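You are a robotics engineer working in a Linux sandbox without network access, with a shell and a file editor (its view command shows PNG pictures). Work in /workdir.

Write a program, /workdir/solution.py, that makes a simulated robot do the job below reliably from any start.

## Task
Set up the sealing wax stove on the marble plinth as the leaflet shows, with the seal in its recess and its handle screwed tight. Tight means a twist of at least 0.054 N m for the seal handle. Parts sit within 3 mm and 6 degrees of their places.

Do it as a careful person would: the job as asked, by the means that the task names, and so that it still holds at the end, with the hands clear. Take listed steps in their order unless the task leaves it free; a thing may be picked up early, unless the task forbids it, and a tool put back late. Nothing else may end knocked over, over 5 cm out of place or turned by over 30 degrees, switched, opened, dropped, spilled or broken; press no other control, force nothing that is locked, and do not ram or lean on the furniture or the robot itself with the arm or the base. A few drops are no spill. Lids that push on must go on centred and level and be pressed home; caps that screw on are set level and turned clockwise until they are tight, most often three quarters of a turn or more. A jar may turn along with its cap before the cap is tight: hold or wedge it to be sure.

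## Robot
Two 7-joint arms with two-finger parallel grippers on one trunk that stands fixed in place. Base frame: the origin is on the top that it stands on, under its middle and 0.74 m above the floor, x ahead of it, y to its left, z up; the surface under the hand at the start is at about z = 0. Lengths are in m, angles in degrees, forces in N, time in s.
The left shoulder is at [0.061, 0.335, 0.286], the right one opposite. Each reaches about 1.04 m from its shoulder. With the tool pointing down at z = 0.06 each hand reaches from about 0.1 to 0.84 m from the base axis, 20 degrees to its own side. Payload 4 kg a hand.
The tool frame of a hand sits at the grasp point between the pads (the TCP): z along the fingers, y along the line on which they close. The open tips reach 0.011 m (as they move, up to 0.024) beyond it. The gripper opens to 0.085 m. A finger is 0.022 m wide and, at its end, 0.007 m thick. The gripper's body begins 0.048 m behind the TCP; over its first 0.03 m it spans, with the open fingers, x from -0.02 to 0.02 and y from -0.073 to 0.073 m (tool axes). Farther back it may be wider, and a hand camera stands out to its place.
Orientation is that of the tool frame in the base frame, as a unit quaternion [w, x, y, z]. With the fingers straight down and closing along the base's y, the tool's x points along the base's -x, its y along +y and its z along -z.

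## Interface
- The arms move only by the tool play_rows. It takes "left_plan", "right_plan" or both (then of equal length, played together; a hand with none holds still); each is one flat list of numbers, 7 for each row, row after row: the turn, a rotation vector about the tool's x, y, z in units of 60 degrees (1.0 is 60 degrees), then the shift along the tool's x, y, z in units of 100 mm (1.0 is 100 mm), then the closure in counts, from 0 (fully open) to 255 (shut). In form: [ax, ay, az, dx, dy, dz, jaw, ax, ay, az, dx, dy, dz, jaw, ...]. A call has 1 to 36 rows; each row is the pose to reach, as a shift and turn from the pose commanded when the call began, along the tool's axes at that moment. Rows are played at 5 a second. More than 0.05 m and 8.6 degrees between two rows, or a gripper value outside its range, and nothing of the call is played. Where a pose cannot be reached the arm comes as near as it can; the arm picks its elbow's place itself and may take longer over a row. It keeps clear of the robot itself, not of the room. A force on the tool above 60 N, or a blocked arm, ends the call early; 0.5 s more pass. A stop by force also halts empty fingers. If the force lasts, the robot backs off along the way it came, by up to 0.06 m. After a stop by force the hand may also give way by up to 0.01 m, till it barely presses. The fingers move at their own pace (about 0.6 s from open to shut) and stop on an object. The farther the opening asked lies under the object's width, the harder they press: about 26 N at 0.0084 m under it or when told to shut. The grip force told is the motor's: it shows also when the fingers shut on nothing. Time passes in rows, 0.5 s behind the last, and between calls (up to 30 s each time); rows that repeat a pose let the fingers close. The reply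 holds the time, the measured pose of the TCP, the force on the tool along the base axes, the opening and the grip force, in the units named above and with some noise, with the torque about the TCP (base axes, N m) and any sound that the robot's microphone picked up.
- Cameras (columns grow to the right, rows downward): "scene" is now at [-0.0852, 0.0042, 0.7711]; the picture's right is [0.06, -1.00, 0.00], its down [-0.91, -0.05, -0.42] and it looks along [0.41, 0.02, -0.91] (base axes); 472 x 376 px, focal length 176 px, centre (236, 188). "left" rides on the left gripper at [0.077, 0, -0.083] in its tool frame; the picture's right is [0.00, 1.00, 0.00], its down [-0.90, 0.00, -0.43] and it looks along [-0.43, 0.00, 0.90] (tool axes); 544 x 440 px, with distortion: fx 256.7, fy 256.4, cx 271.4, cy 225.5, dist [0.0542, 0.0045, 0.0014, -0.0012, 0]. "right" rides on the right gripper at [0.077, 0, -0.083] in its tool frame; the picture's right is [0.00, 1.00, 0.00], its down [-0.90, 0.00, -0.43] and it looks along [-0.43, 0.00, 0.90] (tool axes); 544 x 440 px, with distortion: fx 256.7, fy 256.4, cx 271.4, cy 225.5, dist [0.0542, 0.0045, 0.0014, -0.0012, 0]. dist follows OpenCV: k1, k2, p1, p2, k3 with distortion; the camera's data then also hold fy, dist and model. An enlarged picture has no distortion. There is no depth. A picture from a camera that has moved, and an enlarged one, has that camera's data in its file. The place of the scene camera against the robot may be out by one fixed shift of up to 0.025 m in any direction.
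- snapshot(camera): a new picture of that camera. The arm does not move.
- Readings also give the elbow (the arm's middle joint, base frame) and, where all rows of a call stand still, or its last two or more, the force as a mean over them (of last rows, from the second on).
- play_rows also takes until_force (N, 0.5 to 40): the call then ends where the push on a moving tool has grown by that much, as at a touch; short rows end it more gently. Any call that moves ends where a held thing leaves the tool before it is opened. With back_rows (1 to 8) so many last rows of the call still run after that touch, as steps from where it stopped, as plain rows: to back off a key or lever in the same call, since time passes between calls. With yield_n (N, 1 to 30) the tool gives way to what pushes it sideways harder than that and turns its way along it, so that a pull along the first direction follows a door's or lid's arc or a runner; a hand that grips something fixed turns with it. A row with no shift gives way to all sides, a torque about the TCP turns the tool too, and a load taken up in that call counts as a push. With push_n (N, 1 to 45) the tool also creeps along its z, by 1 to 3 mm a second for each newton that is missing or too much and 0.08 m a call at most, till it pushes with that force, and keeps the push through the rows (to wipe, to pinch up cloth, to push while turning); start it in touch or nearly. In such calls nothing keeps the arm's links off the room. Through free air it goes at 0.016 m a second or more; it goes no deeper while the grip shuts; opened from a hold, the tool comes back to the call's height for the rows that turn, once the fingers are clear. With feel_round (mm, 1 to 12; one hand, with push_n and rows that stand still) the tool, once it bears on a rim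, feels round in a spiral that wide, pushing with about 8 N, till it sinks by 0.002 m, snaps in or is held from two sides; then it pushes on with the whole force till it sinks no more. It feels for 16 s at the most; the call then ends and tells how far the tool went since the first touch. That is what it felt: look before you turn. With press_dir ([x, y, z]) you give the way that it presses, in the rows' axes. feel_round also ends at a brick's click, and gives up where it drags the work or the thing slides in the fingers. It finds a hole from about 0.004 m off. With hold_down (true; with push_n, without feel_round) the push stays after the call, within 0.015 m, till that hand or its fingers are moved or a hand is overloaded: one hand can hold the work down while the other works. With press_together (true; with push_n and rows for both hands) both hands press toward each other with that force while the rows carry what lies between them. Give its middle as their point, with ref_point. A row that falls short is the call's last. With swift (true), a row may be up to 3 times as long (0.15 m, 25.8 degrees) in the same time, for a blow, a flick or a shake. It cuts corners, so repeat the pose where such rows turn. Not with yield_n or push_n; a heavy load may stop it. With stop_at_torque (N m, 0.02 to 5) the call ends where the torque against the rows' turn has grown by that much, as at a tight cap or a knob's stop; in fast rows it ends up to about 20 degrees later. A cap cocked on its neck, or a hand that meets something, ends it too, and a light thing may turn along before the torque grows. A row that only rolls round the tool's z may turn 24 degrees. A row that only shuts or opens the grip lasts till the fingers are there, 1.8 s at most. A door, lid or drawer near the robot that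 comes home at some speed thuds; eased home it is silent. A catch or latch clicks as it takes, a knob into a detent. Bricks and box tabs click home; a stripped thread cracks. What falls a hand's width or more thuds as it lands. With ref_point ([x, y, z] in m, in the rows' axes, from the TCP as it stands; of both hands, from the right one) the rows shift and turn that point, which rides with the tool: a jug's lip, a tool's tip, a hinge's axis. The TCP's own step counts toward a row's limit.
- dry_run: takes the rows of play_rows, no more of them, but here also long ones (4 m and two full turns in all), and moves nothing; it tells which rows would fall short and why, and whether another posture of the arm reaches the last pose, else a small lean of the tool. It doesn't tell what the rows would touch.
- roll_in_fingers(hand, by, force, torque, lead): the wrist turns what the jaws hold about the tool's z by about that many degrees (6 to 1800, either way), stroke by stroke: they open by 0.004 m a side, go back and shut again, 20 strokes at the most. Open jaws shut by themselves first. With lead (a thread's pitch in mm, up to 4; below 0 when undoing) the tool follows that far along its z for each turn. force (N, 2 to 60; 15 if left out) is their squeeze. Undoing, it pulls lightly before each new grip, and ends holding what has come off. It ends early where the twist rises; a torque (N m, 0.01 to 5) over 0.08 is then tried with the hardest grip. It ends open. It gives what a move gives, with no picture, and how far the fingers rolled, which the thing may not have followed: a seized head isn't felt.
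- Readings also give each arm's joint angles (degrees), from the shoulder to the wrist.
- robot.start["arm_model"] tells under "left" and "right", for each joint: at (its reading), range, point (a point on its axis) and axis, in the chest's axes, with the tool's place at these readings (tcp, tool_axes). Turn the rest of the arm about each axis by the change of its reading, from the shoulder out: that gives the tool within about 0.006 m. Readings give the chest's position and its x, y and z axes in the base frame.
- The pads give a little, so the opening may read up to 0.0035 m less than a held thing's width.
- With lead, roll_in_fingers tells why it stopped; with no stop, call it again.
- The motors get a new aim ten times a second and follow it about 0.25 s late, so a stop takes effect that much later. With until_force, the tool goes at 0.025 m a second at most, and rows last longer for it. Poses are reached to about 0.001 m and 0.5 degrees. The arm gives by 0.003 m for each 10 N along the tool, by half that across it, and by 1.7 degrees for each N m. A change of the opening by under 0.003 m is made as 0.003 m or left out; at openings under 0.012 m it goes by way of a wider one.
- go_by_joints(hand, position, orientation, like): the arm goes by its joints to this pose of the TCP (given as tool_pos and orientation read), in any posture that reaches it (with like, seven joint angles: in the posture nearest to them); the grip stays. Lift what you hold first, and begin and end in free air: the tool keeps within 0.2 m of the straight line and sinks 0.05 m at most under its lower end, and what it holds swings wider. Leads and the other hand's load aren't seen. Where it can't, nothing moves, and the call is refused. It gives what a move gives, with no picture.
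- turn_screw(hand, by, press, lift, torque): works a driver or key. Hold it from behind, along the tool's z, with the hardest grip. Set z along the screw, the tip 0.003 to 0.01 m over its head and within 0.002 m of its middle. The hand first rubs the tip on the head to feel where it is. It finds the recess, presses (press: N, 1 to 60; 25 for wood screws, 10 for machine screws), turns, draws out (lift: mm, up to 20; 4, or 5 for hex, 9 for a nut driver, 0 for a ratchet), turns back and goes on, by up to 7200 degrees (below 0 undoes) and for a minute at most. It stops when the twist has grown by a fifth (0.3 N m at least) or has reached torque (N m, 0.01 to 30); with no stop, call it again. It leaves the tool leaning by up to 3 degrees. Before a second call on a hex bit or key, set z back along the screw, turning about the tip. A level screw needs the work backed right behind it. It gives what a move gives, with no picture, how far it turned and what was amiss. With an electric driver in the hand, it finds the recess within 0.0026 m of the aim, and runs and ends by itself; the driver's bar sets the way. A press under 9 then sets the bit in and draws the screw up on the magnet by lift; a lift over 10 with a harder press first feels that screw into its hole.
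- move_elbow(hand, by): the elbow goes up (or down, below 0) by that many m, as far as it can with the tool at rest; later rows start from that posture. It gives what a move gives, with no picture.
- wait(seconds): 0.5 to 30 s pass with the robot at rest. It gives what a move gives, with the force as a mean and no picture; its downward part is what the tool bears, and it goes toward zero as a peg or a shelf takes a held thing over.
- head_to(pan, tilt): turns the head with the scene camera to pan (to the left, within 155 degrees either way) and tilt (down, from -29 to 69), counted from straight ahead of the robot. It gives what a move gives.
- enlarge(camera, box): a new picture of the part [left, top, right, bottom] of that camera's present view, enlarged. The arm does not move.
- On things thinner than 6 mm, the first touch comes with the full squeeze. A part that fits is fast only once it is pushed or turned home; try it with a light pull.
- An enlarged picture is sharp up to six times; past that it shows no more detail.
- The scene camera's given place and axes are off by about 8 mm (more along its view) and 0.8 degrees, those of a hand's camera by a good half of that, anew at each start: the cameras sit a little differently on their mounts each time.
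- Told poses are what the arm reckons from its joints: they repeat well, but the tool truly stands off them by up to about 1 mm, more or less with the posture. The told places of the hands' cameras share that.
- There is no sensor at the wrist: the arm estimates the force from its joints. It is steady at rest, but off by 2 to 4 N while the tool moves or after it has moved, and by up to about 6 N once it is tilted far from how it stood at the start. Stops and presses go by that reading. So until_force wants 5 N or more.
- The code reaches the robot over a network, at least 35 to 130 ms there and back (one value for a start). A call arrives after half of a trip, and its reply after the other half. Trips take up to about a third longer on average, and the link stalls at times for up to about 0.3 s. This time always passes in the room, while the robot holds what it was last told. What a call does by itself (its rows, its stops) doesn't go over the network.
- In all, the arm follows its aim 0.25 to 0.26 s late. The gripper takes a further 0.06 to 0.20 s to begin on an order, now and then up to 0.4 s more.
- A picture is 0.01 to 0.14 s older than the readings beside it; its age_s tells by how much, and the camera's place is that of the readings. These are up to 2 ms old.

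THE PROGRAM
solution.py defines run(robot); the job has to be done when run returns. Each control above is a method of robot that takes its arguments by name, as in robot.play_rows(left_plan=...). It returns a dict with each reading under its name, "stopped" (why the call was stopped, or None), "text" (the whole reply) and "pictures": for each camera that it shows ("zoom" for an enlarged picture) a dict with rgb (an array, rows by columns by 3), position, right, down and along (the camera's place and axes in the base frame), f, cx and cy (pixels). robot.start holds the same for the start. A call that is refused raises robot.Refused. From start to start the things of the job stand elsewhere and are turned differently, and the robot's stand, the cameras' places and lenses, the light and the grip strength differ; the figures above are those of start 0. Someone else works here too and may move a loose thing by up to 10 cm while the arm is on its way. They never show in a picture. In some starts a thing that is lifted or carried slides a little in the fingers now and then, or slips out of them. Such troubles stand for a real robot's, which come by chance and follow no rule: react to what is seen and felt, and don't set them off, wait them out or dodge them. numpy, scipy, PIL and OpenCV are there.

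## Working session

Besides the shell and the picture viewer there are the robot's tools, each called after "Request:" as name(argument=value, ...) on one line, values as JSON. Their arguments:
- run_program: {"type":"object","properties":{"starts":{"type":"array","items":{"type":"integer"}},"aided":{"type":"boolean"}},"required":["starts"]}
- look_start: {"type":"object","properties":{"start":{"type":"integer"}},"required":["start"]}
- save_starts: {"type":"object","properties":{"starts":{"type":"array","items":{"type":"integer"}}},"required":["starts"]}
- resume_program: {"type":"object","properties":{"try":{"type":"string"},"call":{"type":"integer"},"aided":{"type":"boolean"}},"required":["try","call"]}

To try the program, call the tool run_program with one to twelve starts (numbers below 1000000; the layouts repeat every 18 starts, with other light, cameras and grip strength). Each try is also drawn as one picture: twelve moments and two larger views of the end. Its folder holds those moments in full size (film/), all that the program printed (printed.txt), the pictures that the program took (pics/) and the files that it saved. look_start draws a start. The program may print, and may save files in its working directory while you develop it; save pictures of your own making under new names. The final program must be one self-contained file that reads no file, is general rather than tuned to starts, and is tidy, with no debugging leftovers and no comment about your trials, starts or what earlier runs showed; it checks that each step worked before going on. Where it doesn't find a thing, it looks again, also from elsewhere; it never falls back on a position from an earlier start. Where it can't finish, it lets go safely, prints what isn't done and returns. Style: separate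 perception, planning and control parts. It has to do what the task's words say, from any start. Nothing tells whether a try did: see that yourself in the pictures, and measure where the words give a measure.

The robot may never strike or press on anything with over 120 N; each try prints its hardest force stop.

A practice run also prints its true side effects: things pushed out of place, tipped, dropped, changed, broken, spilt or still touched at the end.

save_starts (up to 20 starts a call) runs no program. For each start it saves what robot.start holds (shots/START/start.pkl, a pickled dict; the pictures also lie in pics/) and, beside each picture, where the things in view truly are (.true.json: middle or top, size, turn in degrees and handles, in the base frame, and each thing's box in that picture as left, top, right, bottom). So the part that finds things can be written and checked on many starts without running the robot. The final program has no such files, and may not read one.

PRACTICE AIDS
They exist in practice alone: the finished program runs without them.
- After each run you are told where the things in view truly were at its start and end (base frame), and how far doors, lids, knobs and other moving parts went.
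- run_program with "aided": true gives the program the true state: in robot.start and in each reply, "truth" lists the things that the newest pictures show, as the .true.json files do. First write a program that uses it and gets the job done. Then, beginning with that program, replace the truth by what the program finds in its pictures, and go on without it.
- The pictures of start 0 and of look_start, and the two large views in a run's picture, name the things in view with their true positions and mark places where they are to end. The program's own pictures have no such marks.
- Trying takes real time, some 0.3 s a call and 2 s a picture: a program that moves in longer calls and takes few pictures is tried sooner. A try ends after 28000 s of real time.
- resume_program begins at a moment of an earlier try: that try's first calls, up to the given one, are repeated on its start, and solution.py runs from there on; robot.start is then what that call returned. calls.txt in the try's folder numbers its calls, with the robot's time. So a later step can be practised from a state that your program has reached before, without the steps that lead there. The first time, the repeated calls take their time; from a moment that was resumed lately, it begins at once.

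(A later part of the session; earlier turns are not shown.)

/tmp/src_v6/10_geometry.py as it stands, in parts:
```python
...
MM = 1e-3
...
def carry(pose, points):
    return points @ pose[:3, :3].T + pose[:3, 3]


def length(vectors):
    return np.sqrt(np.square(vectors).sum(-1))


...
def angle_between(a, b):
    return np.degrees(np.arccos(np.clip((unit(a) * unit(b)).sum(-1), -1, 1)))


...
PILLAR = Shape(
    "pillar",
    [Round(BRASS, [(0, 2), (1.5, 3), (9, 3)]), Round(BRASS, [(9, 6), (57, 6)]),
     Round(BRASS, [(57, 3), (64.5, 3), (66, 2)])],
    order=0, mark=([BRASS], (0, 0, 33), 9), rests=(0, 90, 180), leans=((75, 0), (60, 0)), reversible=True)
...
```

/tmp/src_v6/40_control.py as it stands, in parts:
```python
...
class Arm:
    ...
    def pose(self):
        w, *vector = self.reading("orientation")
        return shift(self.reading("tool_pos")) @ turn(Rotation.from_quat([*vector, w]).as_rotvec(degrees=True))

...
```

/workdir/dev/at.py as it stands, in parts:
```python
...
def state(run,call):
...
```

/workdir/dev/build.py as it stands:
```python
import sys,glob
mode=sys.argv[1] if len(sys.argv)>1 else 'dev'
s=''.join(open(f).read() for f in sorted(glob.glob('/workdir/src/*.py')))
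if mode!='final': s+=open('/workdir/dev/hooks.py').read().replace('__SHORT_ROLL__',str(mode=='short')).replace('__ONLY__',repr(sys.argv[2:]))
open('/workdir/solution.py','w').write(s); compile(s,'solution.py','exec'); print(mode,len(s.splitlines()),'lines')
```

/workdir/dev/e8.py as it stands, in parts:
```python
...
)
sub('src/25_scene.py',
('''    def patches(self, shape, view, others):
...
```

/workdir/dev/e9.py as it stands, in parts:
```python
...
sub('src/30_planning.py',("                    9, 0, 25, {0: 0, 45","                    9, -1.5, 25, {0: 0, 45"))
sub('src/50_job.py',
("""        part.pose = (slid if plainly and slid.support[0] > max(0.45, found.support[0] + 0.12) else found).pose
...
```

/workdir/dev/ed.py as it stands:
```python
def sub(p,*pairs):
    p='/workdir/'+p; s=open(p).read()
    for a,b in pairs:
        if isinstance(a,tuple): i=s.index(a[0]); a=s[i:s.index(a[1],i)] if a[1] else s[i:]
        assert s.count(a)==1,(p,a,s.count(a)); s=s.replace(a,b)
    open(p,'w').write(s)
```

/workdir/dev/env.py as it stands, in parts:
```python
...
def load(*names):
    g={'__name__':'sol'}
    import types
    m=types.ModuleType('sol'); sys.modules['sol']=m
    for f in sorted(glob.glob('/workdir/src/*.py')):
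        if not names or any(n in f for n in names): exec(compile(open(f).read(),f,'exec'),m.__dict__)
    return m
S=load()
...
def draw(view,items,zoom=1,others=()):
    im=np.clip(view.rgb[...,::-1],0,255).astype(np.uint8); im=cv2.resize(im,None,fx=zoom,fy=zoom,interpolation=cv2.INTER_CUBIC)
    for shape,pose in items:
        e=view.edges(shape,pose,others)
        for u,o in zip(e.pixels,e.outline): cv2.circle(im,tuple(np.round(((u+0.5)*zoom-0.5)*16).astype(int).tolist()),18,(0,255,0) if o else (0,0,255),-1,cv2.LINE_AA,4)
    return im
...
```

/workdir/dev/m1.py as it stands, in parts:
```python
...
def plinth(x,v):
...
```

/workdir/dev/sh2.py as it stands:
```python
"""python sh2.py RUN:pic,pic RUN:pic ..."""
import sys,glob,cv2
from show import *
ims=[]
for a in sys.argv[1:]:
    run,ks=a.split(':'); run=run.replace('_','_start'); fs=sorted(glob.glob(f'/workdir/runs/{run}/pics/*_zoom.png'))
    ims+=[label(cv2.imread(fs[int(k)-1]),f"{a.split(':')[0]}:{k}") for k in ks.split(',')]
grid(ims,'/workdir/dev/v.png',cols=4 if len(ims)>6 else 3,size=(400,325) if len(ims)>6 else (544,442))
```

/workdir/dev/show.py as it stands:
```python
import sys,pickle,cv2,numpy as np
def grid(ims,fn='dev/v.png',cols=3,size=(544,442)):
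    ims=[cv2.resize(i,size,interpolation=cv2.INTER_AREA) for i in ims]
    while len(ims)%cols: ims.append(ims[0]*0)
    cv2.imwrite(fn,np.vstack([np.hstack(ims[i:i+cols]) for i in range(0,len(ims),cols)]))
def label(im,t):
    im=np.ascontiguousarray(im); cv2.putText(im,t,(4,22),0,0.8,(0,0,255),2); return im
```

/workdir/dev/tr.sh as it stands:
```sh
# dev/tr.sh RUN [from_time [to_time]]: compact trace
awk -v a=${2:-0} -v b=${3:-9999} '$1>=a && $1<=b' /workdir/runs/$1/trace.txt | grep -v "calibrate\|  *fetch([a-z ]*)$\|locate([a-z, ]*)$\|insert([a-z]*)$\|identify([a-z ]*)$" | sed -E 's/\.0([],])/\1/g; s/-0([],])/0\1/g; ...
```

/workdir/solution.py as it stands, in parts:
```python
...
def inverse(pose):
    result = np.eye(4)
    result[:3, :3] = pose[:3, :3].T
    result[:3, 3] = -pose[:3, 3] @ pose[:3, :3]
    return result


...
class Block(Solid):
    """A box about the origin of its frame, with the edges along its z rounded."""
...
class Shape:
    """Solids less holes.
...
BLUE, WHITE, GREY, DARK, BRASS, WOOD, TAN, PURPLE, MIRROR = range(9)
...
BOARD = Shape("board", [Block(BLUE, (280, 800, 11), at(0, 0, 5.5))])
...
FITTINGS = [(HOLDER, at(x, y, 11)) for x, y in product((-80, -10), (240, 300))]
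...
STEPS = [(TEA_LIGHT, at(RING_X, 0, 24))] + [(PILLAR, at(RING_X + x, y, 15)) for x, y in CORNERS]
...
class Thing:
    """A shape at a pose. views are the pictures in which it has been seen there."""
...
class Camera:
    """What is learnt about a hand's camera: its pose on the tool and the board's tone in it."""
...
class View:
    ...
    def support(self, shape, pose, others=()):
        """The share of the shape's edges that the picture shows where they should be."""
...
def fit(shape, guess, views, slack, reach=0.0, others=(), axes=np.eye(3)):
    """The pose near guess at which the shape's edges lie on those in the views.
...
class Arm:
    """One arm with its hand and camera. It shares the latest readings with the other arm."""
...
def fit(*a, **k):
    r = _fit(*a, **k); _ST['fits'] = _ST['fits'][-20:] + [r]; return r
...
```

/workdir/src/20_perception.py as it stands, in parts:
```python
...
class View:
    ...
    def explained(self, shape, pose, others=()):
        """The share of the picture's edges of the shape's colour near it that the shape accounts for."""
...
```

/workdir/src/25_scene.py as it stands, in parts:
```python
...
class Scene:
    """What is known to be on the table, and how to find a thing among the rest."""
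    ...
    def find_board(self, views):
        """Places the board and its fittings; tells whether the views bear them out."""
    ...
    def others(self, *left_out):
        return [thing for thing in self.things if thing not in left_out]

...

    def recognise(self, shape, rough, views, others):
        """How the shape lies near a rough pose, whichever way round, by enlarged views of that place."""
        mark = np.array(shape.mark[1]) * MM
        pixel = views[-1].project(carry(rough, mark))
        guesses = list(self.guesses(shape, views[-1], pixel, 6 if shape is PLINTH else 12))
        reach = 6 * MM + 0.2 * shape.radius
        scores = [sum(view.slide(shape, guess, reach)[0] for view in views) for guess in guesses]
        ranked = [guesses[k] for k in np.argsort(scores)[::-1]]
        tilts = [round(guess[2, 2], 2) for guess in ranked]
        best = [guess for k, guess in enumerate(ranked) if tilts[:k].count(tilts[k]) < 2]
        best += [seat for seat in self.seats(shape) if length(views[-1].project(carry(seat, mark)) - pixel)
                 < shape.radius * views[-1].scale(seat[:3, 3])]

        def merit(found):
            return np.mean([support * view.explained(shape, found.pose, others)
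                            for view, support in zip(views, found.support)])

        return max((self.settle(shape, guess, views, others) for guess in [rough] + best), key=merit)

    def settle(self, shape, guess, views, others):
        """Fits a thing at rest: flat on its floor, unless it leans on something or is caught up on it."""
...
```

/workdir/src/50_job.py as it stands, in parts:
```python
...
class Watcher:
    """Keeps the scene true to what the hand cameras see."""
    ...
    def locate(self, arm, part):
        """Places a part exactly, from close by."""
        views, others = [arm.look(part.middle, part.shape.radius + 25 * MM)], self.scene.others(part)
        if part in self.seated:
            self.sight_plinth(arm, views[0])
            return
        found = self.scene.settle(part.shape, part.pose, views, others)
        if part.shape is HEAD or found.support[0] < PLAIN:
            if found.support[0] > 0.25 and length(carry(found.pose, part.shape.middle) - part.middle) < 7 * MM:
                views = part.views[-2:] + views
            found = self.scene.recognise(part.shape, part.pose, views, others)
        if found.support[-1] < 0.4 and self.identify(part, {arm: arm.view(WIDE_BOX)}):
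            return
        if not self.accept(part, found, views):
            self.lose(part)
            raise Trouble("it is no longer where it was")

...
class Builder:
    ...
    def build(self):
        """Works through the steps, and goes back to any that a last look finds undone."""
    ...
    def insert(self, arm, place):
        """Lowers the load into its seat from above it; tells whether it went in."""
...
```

Request:
run_program(starts=[130])

```text
start 130: the program ran to its end; ended at 628 s after 284 calls; force stops 0; side effects: none; picture: runs/023_start130/film.png
truly, at the start (base frame, m): marble plinth middle [0.3, -0.065, 0.026], turned -90.0 degrees; tea light middle [0.421, -0.048, 0.019], turned -111.0 degrees; brass pillar middle [0.26, 0.235, 0.046], turned -90.0 degrees; brass pillar middle [0.26, 0.175, 0.046], turned -90.0 degrees; brass pillar middle [0.33, 0.235, 0.046], turned -90.0 degrees; brass pillar middle [0.33, 0.175, 0.046], turned -90.0 degrees; stove plate middle [0.36, 0.095, 0.027], turned -90.0 degrees; melting spoon middle [0.295, -0.39, 0.019], turned -90.0 degrees; square seal head middle [0.266, -0.188, 0.025], turned 110.0 degrees; seal handle middle [0.221, -0.358, 0.024], turned -86.0 degrees; blue project board middle [0.34, -0.065, 0.012], turned -90.0 degrees; wax stove leaflet middle [0.604, -0.148, 0.133], turned -92.0 degrees
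truly, at the end (base frame, m): marble plinth middle [0.3, -0.065, 0.026], turned -90.0 degrees; tea light middle [0.3, -0.03, 0.043], turned -106.0 degrees; brass pillar middle [0.322, -0.01, 0.059], turned -75.0 degrees; brass pillar middle [0.279, -0.009, 0.059], turned 89.0 degrees; brass pillar middle [0.279, -0.051, 0.059], turned -96.0 degrees; brass pillar middle [0.321, -0.051, 0.059], turned -81.0 degrees; stove plate middle [0.3, -0.03, 0.087], turned -90.0 degrees; melting spoon middle [0.3, 0.005, 0.094], turned -90.0 degrees; square seal head middle [0.3, -0.117, 0.043], turned 91.0 degrees; seal handle middle [0.3, -0.117, 0.085], turned 85.0 degrees; towel middle [0.315, 0.558, 0.008], its own corners [[0.434, 0.708, 0.003], [0.252, 0.722, 0.001], [0.238, 0.407, 0.001], [0.368, 0.401, 0.001]], 44% lying open
pillar: it has slid in the fingers
pillar: it is no longer where it was
pillar: it is no longer where it was
The stove is set up and the seal's handle is tight.
```

```bash
cd /workdir; W=170 bash dev/tr.sh 023_start130 90 260 | grep -v "creep() ok\|travel(.*) ok"; tail -3 runs/022_start130/calls.txt; sed -n 212,220p runs/022_start130/calls.txt | cut -c1-100
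```

```text
 96.7 c44 p21 accept(pillar) ok s[0.7] d[0.4,1.3,0.4] r[0.8,1.2,0]
 104.2 c47 p22 sight_load(left) s[0.72,0.73] d[-0.8,-0.1,0] r[0,-0.2,0] gap11.5
 110.0 c50 p22 travel(left) TROUBLE it has slid in the fingers
 110.0 c50 p22 set_down(left)
 121.5 c58 p23 sight_load(left) s[0.05,0.32] d[0,0.1,-0.1] r[0,0,0] gap6.0
 128.3 c63 p24 accept(pillar) ok s[0.51] d[-14.3,-21.5,-21.1] r[15.5,108.1,100.3]
 147.7 c73 p25 accept(pillar) ok s[0.61] d[-0.1,-0.8,-0.1] r[0,0,0.3]
 154.2 c76 p26 sight_load(right) s[0.54,0.56] d[-0.2,-0.1,-0.1] r[0.1,-0.1,-0.2] gap11.5
 168.6 c86 p27 sight_load(right) s[0.62,0.64] d[-0.1,0.1,0.1] r[0,0,0] gap11.5
 171.4 c89 p28 sight_load(right) s[0.63,0.64] d[0,0,0] r[0,0,0] gap11.5
 178.7 c94 p29 accept(plinth) ok s[0.88] d[-0.3,0.1,-0.1] r[0.1,0.1,-0.1]
 178.7 c94 p29 is_seated(pillar) ok s[0.72] d[0,0.2,0] r[0.6,0.4,0]
 178.7 c94 p29 install(pillar)
 190.4 c98 p30 accept(pillar) ok s[0.7] d[0.4,0.9,0.4] r[0.5,1.6,0]
 197.9 c101 p31 sight_load(left) s[0.69,0.71] d[0,0.4,-0.1] r[0.1,-0.2,0] gap12.0
 203.5 c105 p32 sight_load(left) s[0.6,0.71] d[-0.4,0.1,-1.1] r[-0.6,-2.4,0] gap12.0
 203.5 c105 p32 accept(plinth) ok s[0.82] d[0,0.1,0.2] r[0,0,0.1]
 207.2 c108 p33 sight_load(left) s[0.69,0.7] d[0,0,0] r[0,0,0] gap12.0
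 207.2 c108 p33 accept(plinth) ok s[0.82] d[-0.1,-0.4,-0.1] r[0,0,0.1]
 215.0 c113 p34 accept(plinth) ok s[0.85] d[0.4,0.2,-0.1] r[0,-0.1,-0.1]
 215.0 c113 p34 is_seated(pillar) ok s[0.66] d[0,-0.5,-0.5] r[-0.1,0,0]
 215.0 c113 p34 install(pillar)
 221.6 c116 p35 accept(pillar) NO s[0.46] d[0.8,0.8,0.4] r[3.5,5.8,5.9]
 221.6 c116 p35 locate(left,pillar) TROUBLE it is no longer where it was
 221.6 c116 p35 search(pillar)
 228.7 c120 p37 accept(pillar) ok s[0.69] [330.5,174.6,46]
 239.4 c124 p38 accept(pillar) ok s[0.7,0.43] d[1.7,-1.2,-0.1] r[-18.7,177.7,0.1]
 251.8 c127 p39 sight_load(left) s[0.71,0.74] d[-3.2,1.6,0] r[0.2,-0.1,0] gap12.0
225 407.7 s enlarge
226 408.6 s enlarge
227 416.1 s go_by_joints
212 382.1 s play_rows
213 384.2 s go_by_joints
214 385.9 s wait
215 392.9 s go_by_joints
216 394.5 s play_rows
217 394.6 s enlarge
218 396.0 s enlarge
219 400.6 s go_by_joints
220 401.7 s play_rows
```

```bash
cd /workdir; W=170 bash dev/tr.sh 023_start130 260 330 | grep -v "creep() ok\|travel(.*) ok" | head -20; cd dev; python sh2.py 023_130:21,23,24,35,37,38,39,44
```

```text
 260.3 c134 p40 sight_load(left) s[0.65,0.65] d[0.1,0,-0.1] r[0,0,0] gap12.0
 260.3 c134 p40 accept(plinth) ok s[0.83] d[-0.4,-0.2,0.1] r[0,0,0.1]
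 263.9 c137 p41 sight_load(left) s[0.63,0.62] d[0,0,0] r[0,-0.1,0] gap12.0
 263.9 c137 p41 accept(plinth) ok s[0.84] d[-0.2,0.3,0.2] r[0,0,0]
 271.9 c142 p42 accept(plinth) ok s[0.86] d[0.1,-0.3,-0.2] r[0,0,0]
 271.9 c142 p42 is_seated(pillar) ok s[0.62] d[-1.4,0.3,-0.4] r[1,1.8,0]
 271.9 c142 p42 install(pillar)
 279.3 c145 p43 accept(pillar) NO s[0.48] d[1.9,0.8,0.4] r[9.5,-174.8,-4.7]
 279.3 c145 p43 locate(left,pillar) TROUBLE it is no longer where it was
 279.3 c145 p43 search(pillar)
 285.9 c149 p45 accept(pillar) ok s[0.68] [330.6,234.9,46]
 296.4 c153 p46 accept(pillar) ok s[0.65] d[-1.4,0.3,0] r[0.6,0.2,0]
 303.9 c156 p47 sight_load(left) s[0.72,0.75] d[-0.9,0.9,0.1] r[-0.3,-0.2,0] gap12.0
 315.5 c166 p48 sight_load(left) s[0.6,0.72] d[0.7,-0.4,-0.1] r[-1.1,-1.9,0] gap12.0
 315.5 c166 p48 accept(plinth) ok s[0.83] d[0.3,0.2,0.3] r[-0.1,0,0.1]
 319.1 c169 p49 sight_load(left) s[0.7,0.7] d[0,0,0] r[0,0,0] gap12.0
 319.1 c169 p49 accept(plinth) ok s[0.83] d[-0.1,0.1,0] r[0,0,0]
 327.0 c174 p50 accept(plinth) ok s[0.85] d[0,-0.2,-0.1] r[0,0.1,-0.2]
 327.0 c174 p50 is_seated(pillar) ok s[0.68] d[-0.9,0.4,-0.2] r[1,1.9,0]
 327.0 c174 p50 install(plate)
```

View /workdir/dev/v.png

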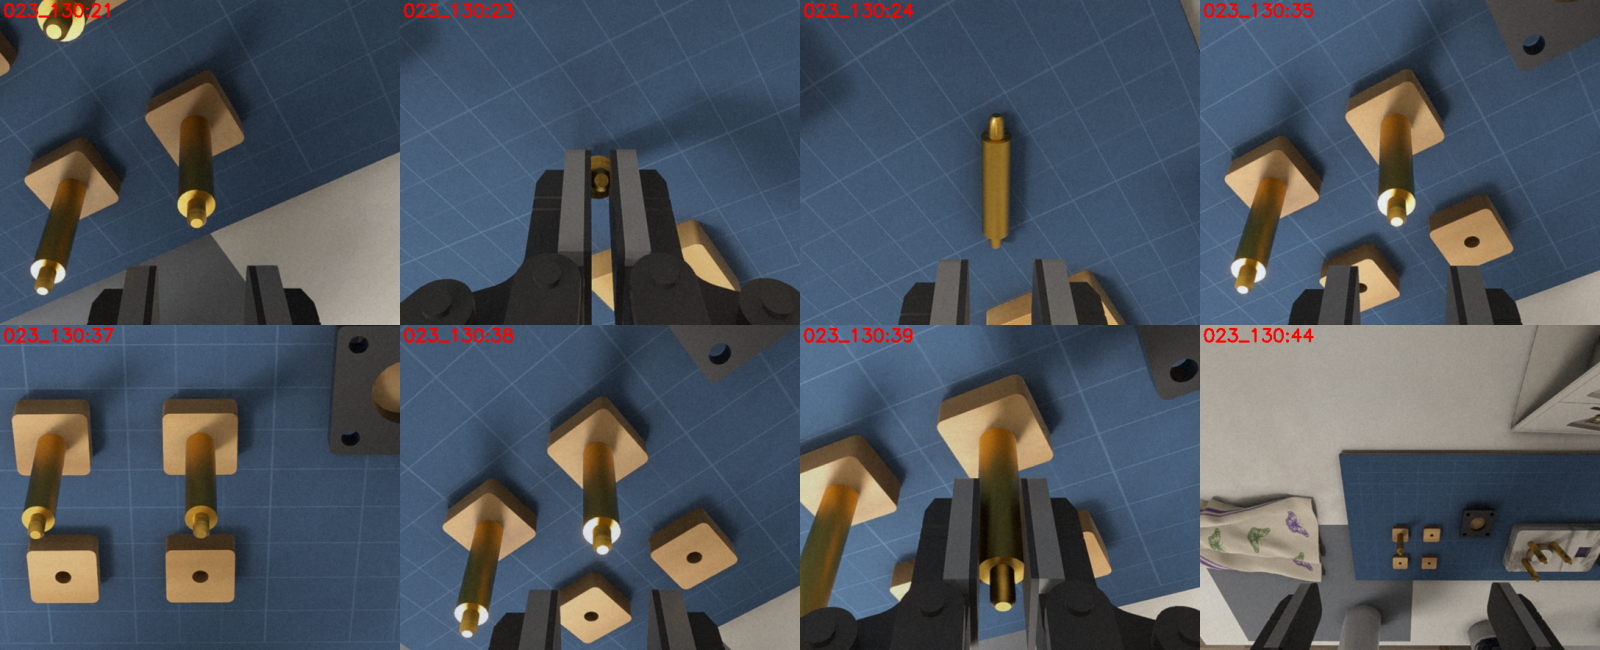

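```bash
cd /workdir/dev; cat > a4.py <<'E'
from at import *
sc,T,arms,V,P=state('023_start130',115)
v=V[35]; th=min([t for t in sc.things if t.shape is PILLAR],key=lambda t:length(t.middle-[.33,.175,.046])); O=sc.others(th)
import sol
f0=S.fit
def ff(*a,**k):
    r=f0(*a,**k); print('  fit',a[3],f"tilt {angle_between(r.pose[:3,2],Z):.1f}",(carry(r.pose,PILLAR.middle)-th.middle)/MM,np.round(r.support,2),round(v.explained(PILLAR,r.pose,O),2)); return r
S.fit=ff
f=sc.settle(PILLAR,th.pose,[v],O); S.fit=f0
g=sc.recognise(PILLAR,th.pose,[v],O); print(angle_between(g.pose[:3,2],Z),g.support)
h=f0(PILLAR,th.pose,[v],(2,2,.4,.3,.3,1),0,O); print((carry(h.pose,PILLAR.middle)-th.middle)/MM,h.support)
grid([draw(v,[(PILLAR,x)],2,O) for x in (f.pose,g.pose,h.pose)],'v.png',cols=3,size=(640,520))
E
python a4.py
```

```text
pillar: it has slid in the fingers
replay ended: end
  fit (20, 20, 2, 8, 8, 15) tilt 5.4 [ 0.85  0.8  -0.57] [0.45] 0.24
  fit (20, 20, 0.4, 0.3, 0.3, 10) tilt 0.0 [ 3.98 -0.77  0.31] [0.4] 0.24
  fit (20, 20, 0.4, 3, 3, 10) tilt 6.2 [1.15 0.65 0.42] [0.46] 0.24
  fit (20, 20, 20, 15, 15, 15) tilt 0.5 [-0.18  1.35 -5.47] [0.47] 0.25
  fit (20, 20, 20, 15, 15, 15) tilt 0.8 [-0.27  1.39 -5.34] [0.46] 0.24
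  fit (20, 20, 20, 15, 15, 15) tilt 0.9 [-0.43  1.48 -5.56] [0.47] 0.24
173.19779789173143 [np.float64(0.45707392922415563)]
[ 0.77  0.81 -0.06] [np.float64(0.554798739870856)]
```

View /workdir/dev/v.png

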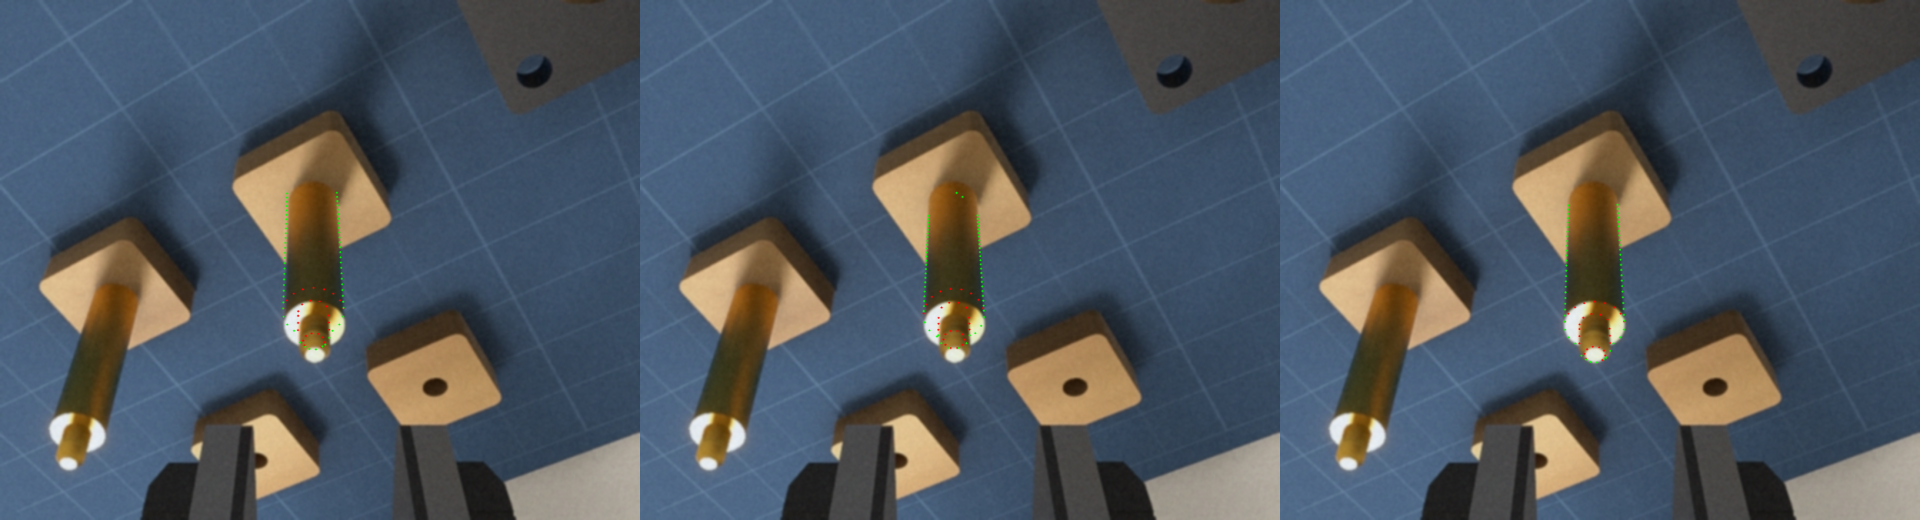

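```bash
cd /workdir; python - <<'E'
import sys; sys.path.insert(0,'dev')
from ed import sub
sub('src/25_scene.py',("""    def recognise(self, shape, rough, views, others):
        \"\"\"How the shape lies near a rough pose, whichever way round, by enlarged views of that place.\"\"\"
""","""    def recognise(self, shape, rough, views, others, *rivals):
        \"\"\"How the shape lies near a rough pose, whichever way round, by enlarged views; or else a rival fit.\"\"\"
"""),
("""        return max((self.settle(shape, guess, views, others) for guess in [rough] + best), key=merit)
""","""        return max([*rivals, *(self.settle(shape, guess, views, others) for guess in [rough] + best)], key=merit)
"""))
sub('src/50_job.py',("""            found = self.scene.recognise(part.shape, part.pose, views, others)
        if found.support[-1] < 0.4""","""            unmoved = fit(part.shape, part.pose, views, (3, 3, 0.4, 0.5, 0.5, 3), 0, others)
            found = self.scene.recognise(part.shape, part.pose, views, others, unmoved)
        if found.support[-1] < 0.4"""))
E
cat > dev/resume.py <<'E'
"""python resume.py RUN CALL: a build that takes up that try's state after CALL calls"""
from at import *
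import subprocess,base64
run,call=sys.argv[1],int(sys.argv[2]); sc,T,arms,V,P=state(run,call); d=pickle.load(open(f'/tmp/state_{run}_{call}.pkl','rb'))
new=Scene(); new.find_board([V[3],V[5]]); b=new.leaflet.shape.solids[0]; d['leaflet']=(b.half,b.frame,new.leaflet.pose)
subprocess.run(['python','/workdir/dev/build.py',*(sys.argv[3:] or ['dev'])])
open('/workdir/solution.py','a').write(f'''
import base64 as _b64
_D = _pickle.loads(_b64.b64decode({base64.b64encode(pickle.dumps(d))!r}))
def _survey(s, parts):
    sc = s.scene; sc.board = Thing(BOARD, _D['board']); h, fr, lp = _D['leaflet']; sc.leaflet = Thing(Shape('leaflet', [Block(WHITE, h * 2 / MM, fr)]), lp)
    sc.things = [Thing(shape, sc.board.pose @ place) for shape, place in FITTINGS]
    rows = sorted([r for r in _D['things'] if r[0] in [t.shape.name for t in [s.plinth] + parts]], key=lambda r: (r[0] != 'plinth', not r[3])); free = list(zip(parts, [p for _, p in STEPS]))
    for name, pose, known, seated in rows:
        if name == 'plinth': th = s.plinth
        else:
            th, place = min([f for f in free if f[0].shape.name == name], key=lambda f: length((s.plinth.pose @ f[1] - pose)[:2, 3]) * seated); free = [f for f in free if f[0] is not th]
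            if seated: s.seated[th] = inverse(s.plinth.pose) @ pose
        th.pose = pose
        if known: sc.things.append(th)
    for arm in s.arms: a = _D['arms'][arm.side]; arm.camera = Camera(a['mount'], a['blue'])
Watcher.survey = _survey
_init = Arm.__init__
def _arm(s, robot, side, readings):
    readings.setdefault('arm_model', _pickle.loads(_b64.b64decode({base64.b64encode(pickle.dumps(pickle.load(open(f"/workdir/runs/{run}/log.pkl","rb"))[0]["arm_model"]))!r}))); _init(s, robot, side, readings)
Arm.__init__ = _arm
''')
E
cd dev; python - <<'E'
from at import *
sc,T,arms,V,P=state('023_start130',115)
v=V[35]; th=min([t for t in sc.things if t.shape is PILLAR],key=lambda t:length(t.middle-[.33,.175,.046])); O=sc.others(th)
g=sc.recognise(PILLAR,th.pose,[v],O,fit(PILLAR,th.pose,[v],(3,3,.4,.5,.5,3),0,O)); print(angle_between(g.pose[:3,2],Z),g.support)
E
python resume.py 022_start130 214
```

```text
0.07514732132597264 [np.float64(0.554028473686039)]
dev 2106 lines
seal handle: it has slipped out of the fingers
replay ended: end
```

Request:
resume_program(try="022_start130", call=214)

```text
start 130: the program ran to its end; ended at 658 s after 76 calls; force stops 0; side effects: none; picture: runs/024_start130/film.png
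truly, at the start (base frame, m): marble plinth middle [0.3, -0.065, 0.026], turned -90.0 degrees; tea light middle [0.421, -0.048, 0.019], turned -111.0 degrees; brass pillar middle [0.26, 0.235, 0.046], turned -90.0 degrees; brass pillar middle [0.26, 0.175, 0.046], turned -90.0 degrees; brass pillar middle [0.33, 0.235, 0.046], turned -90.0 degrees; brass pillar middle [0.33, 0.175, 0.046], turned -90.0 degrees; stove plate middle [0.36, 0.095, 0.027], turned -90.0 degrees; melting spoon middle [0.295, -0.39, 0.019], turned -90.0 degrees; square seal head middle [0.266, -0.188, 0.025], turned 110.0 degrees; seal handle middle [0.221, -0.358, 0.024], turned -86.0 degrees; blue project board middle [0.34, -0.065, 0.012], turned -90.0 degrees; wax stove leaflet middle [0.604, -0.148, 0.133], turned -92.0 degrees
truly, at the end (base frame, m): marble plinth middle [0.3, -0.065, 0.026], turned -90.0 degrees; tea light middle [0.3, -0.03, 0.043], turned -105.0 degrees; brass pillar middle [0.321, -0.009, 0.059], turned -75.0 degrees; brass pillar middle [0.279, -0.009, 0.059], turned -90.0 degrees; brass pillar middle [0.279, -0.051, 0.059], turned -90.0 degrees; brass pillar middle [0.321, -0.051, 0.059], turned -90.0 degrees; stove plate middle [0.3, -0.03, 0.087], turned -90.0 degrees; melting spoon middle [0.3, 0.005, 0.094], turned -90.0 degrees; square seal head middle [0.3, -0.117, 0.043], turned 91.0 degrees; seal handle middle [0.3, -0.117, 0.085], turned -155.0 degrees; towel middle [0.315, 0.558, 0.008], its own corners [[0.434, 0.708, 0.003], [0.252, 0.722, 0.001], [0.238, 0.407, 0.001], [0.368, 0.401, 0.001]], 44% lying open
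The stove is set up and the seal's handle is tight.
```

```bash
cd /workdir; W=150 bash dev/tr.sh 024_start130 | head -30; cd dev; python sh2.py 024_130:3,4,5,6,7,8
```

```text
 0.0 c0 p0 install(handle)
 0.0 c0 p0 search(handle)
 392.9 c1 p0 travel(right) ok [368,-136,303] lean12 j[41,2,3,107,8,62,-41]
 394.6 c4 p2 accept(handle) ok s[0.72] [494.6,-115,13.3]
 405.1 c6 p2 travel(right) ok [300,-580,220] lean0 j[-47,11,-1,112,0,57,-104]
 416.7 c12 p2 travel(left) ok [471,-116,92] lean20 j[55,45,-1,84,27,42,112]
 417.7 c14 p3 accept(handle) ok s[0.71] d[1.7,0.2,-0.4] r[2.3,-0.2,-1.4]
 423.9 c15 p3 creep() ok left[-0.1,1,-0.1]
 425.4 c17 p4 sight_load(left) s[0.52,0.53] d[0.2,0.6,-0.1] r[0,0,-0.2] gap75.1
 426.6 c18 p4 set_down(left)
 429.9 c20 p4 travel(left) ok [400,-206,49] lean21 j[66,56,-2,70,28,52,104]
 431.0 c22 p5 sight_load(left) s[0.57,0.57] d[0.1,0,0.2] r[-0.1,0,0.1] gap75.1
 434.7 c23 p5 creep() ok left[0.5,-0.8,8.7]
 438.0 c27 p6 accept(handle) ok s[0.69] d[0.8,0.1,-0.6] r[0.2,-0.1,1.1]
 447.1 c30 p6 travel(left) ok [408,-149,102] lean30 j[40,41,-2,96,-46,33,92]
 448.2 c32 p7 accept(handle) ok s[0.71] d[-0.7,0.2,0] r[0,0,0.1]
 453.6 c33 p7 creep() ok left[0.1,0.1,0.1]
 454.8 c35 p8 sight_load(left) s[0.63,0.63] d[0.4,-0.1,0] r[0.1,0,-0.4] gap28.8
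 456.3 c36 p8 set_down(left)
 467.4 c39 p8 travel(left) ok [402,-191,85] lean54 j[36,51,0,103,-97,46,-33]
 468.5 c41 p9 sight_load(left) s[0.69,0.7] d[0,-0.1,-0.1] r[0,0,0] gap28.8
 472.3 c42 p9 creep() ok left[0.1,0.1,8.7]
 475.6 c46 p10 accept(handle) ok s[0.72] d[0.1,0.9,-0.7] r[0.2,0,0]
 482.6 c48 p10 travel(left) ok [300,580,220] lean0 j[-44,11,3,112,-1,57,47]
 488.2 c50 p10 travel(right) ok [401,-204,152] lean0 j[20,19,1,115,0,46,-102]
 489.2 c52 p11 accept(handle) ok s[0.72,0.55] d[-0.8,0.7,0] r[-0.3,-0.1,-76.7]
 494.2 c53 p11 creep() ok left[0.1,-0.1,-0.5]
 495.4 c55 p12 sight_load(right) s[0.49,0.49] d[0.2,-0.2,0] r[-0.1,-0.3,0] gap28.8
 499.4 c57 p12 travel(right) ok [300,-117,139] lean0 j[41,17,0,123,-1,40,-100]
 500.4 c59 p13 sight_load(right) s[0.56,0.56] d[0,0,0] r[0,0,0] gap28.8
```

View /workdir/dev/v.png

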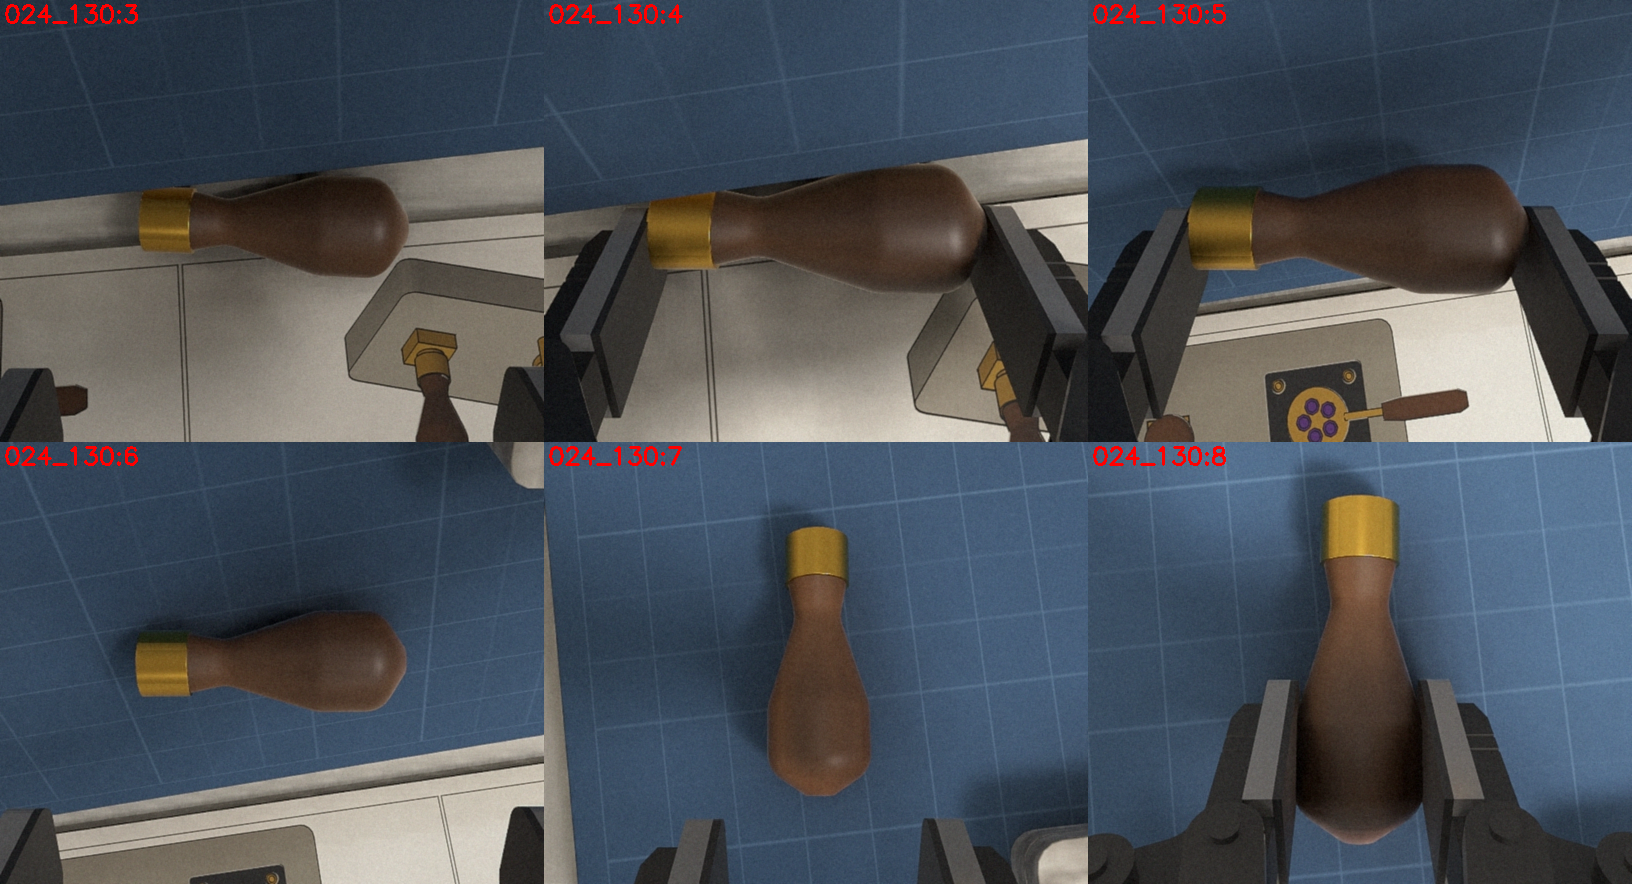

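```bash
cd /workdir; python dev/build.py short light=2 pillar=1 plate=2 spoon=2 head=2 handle=2
```

```text
short 2106 lines
```

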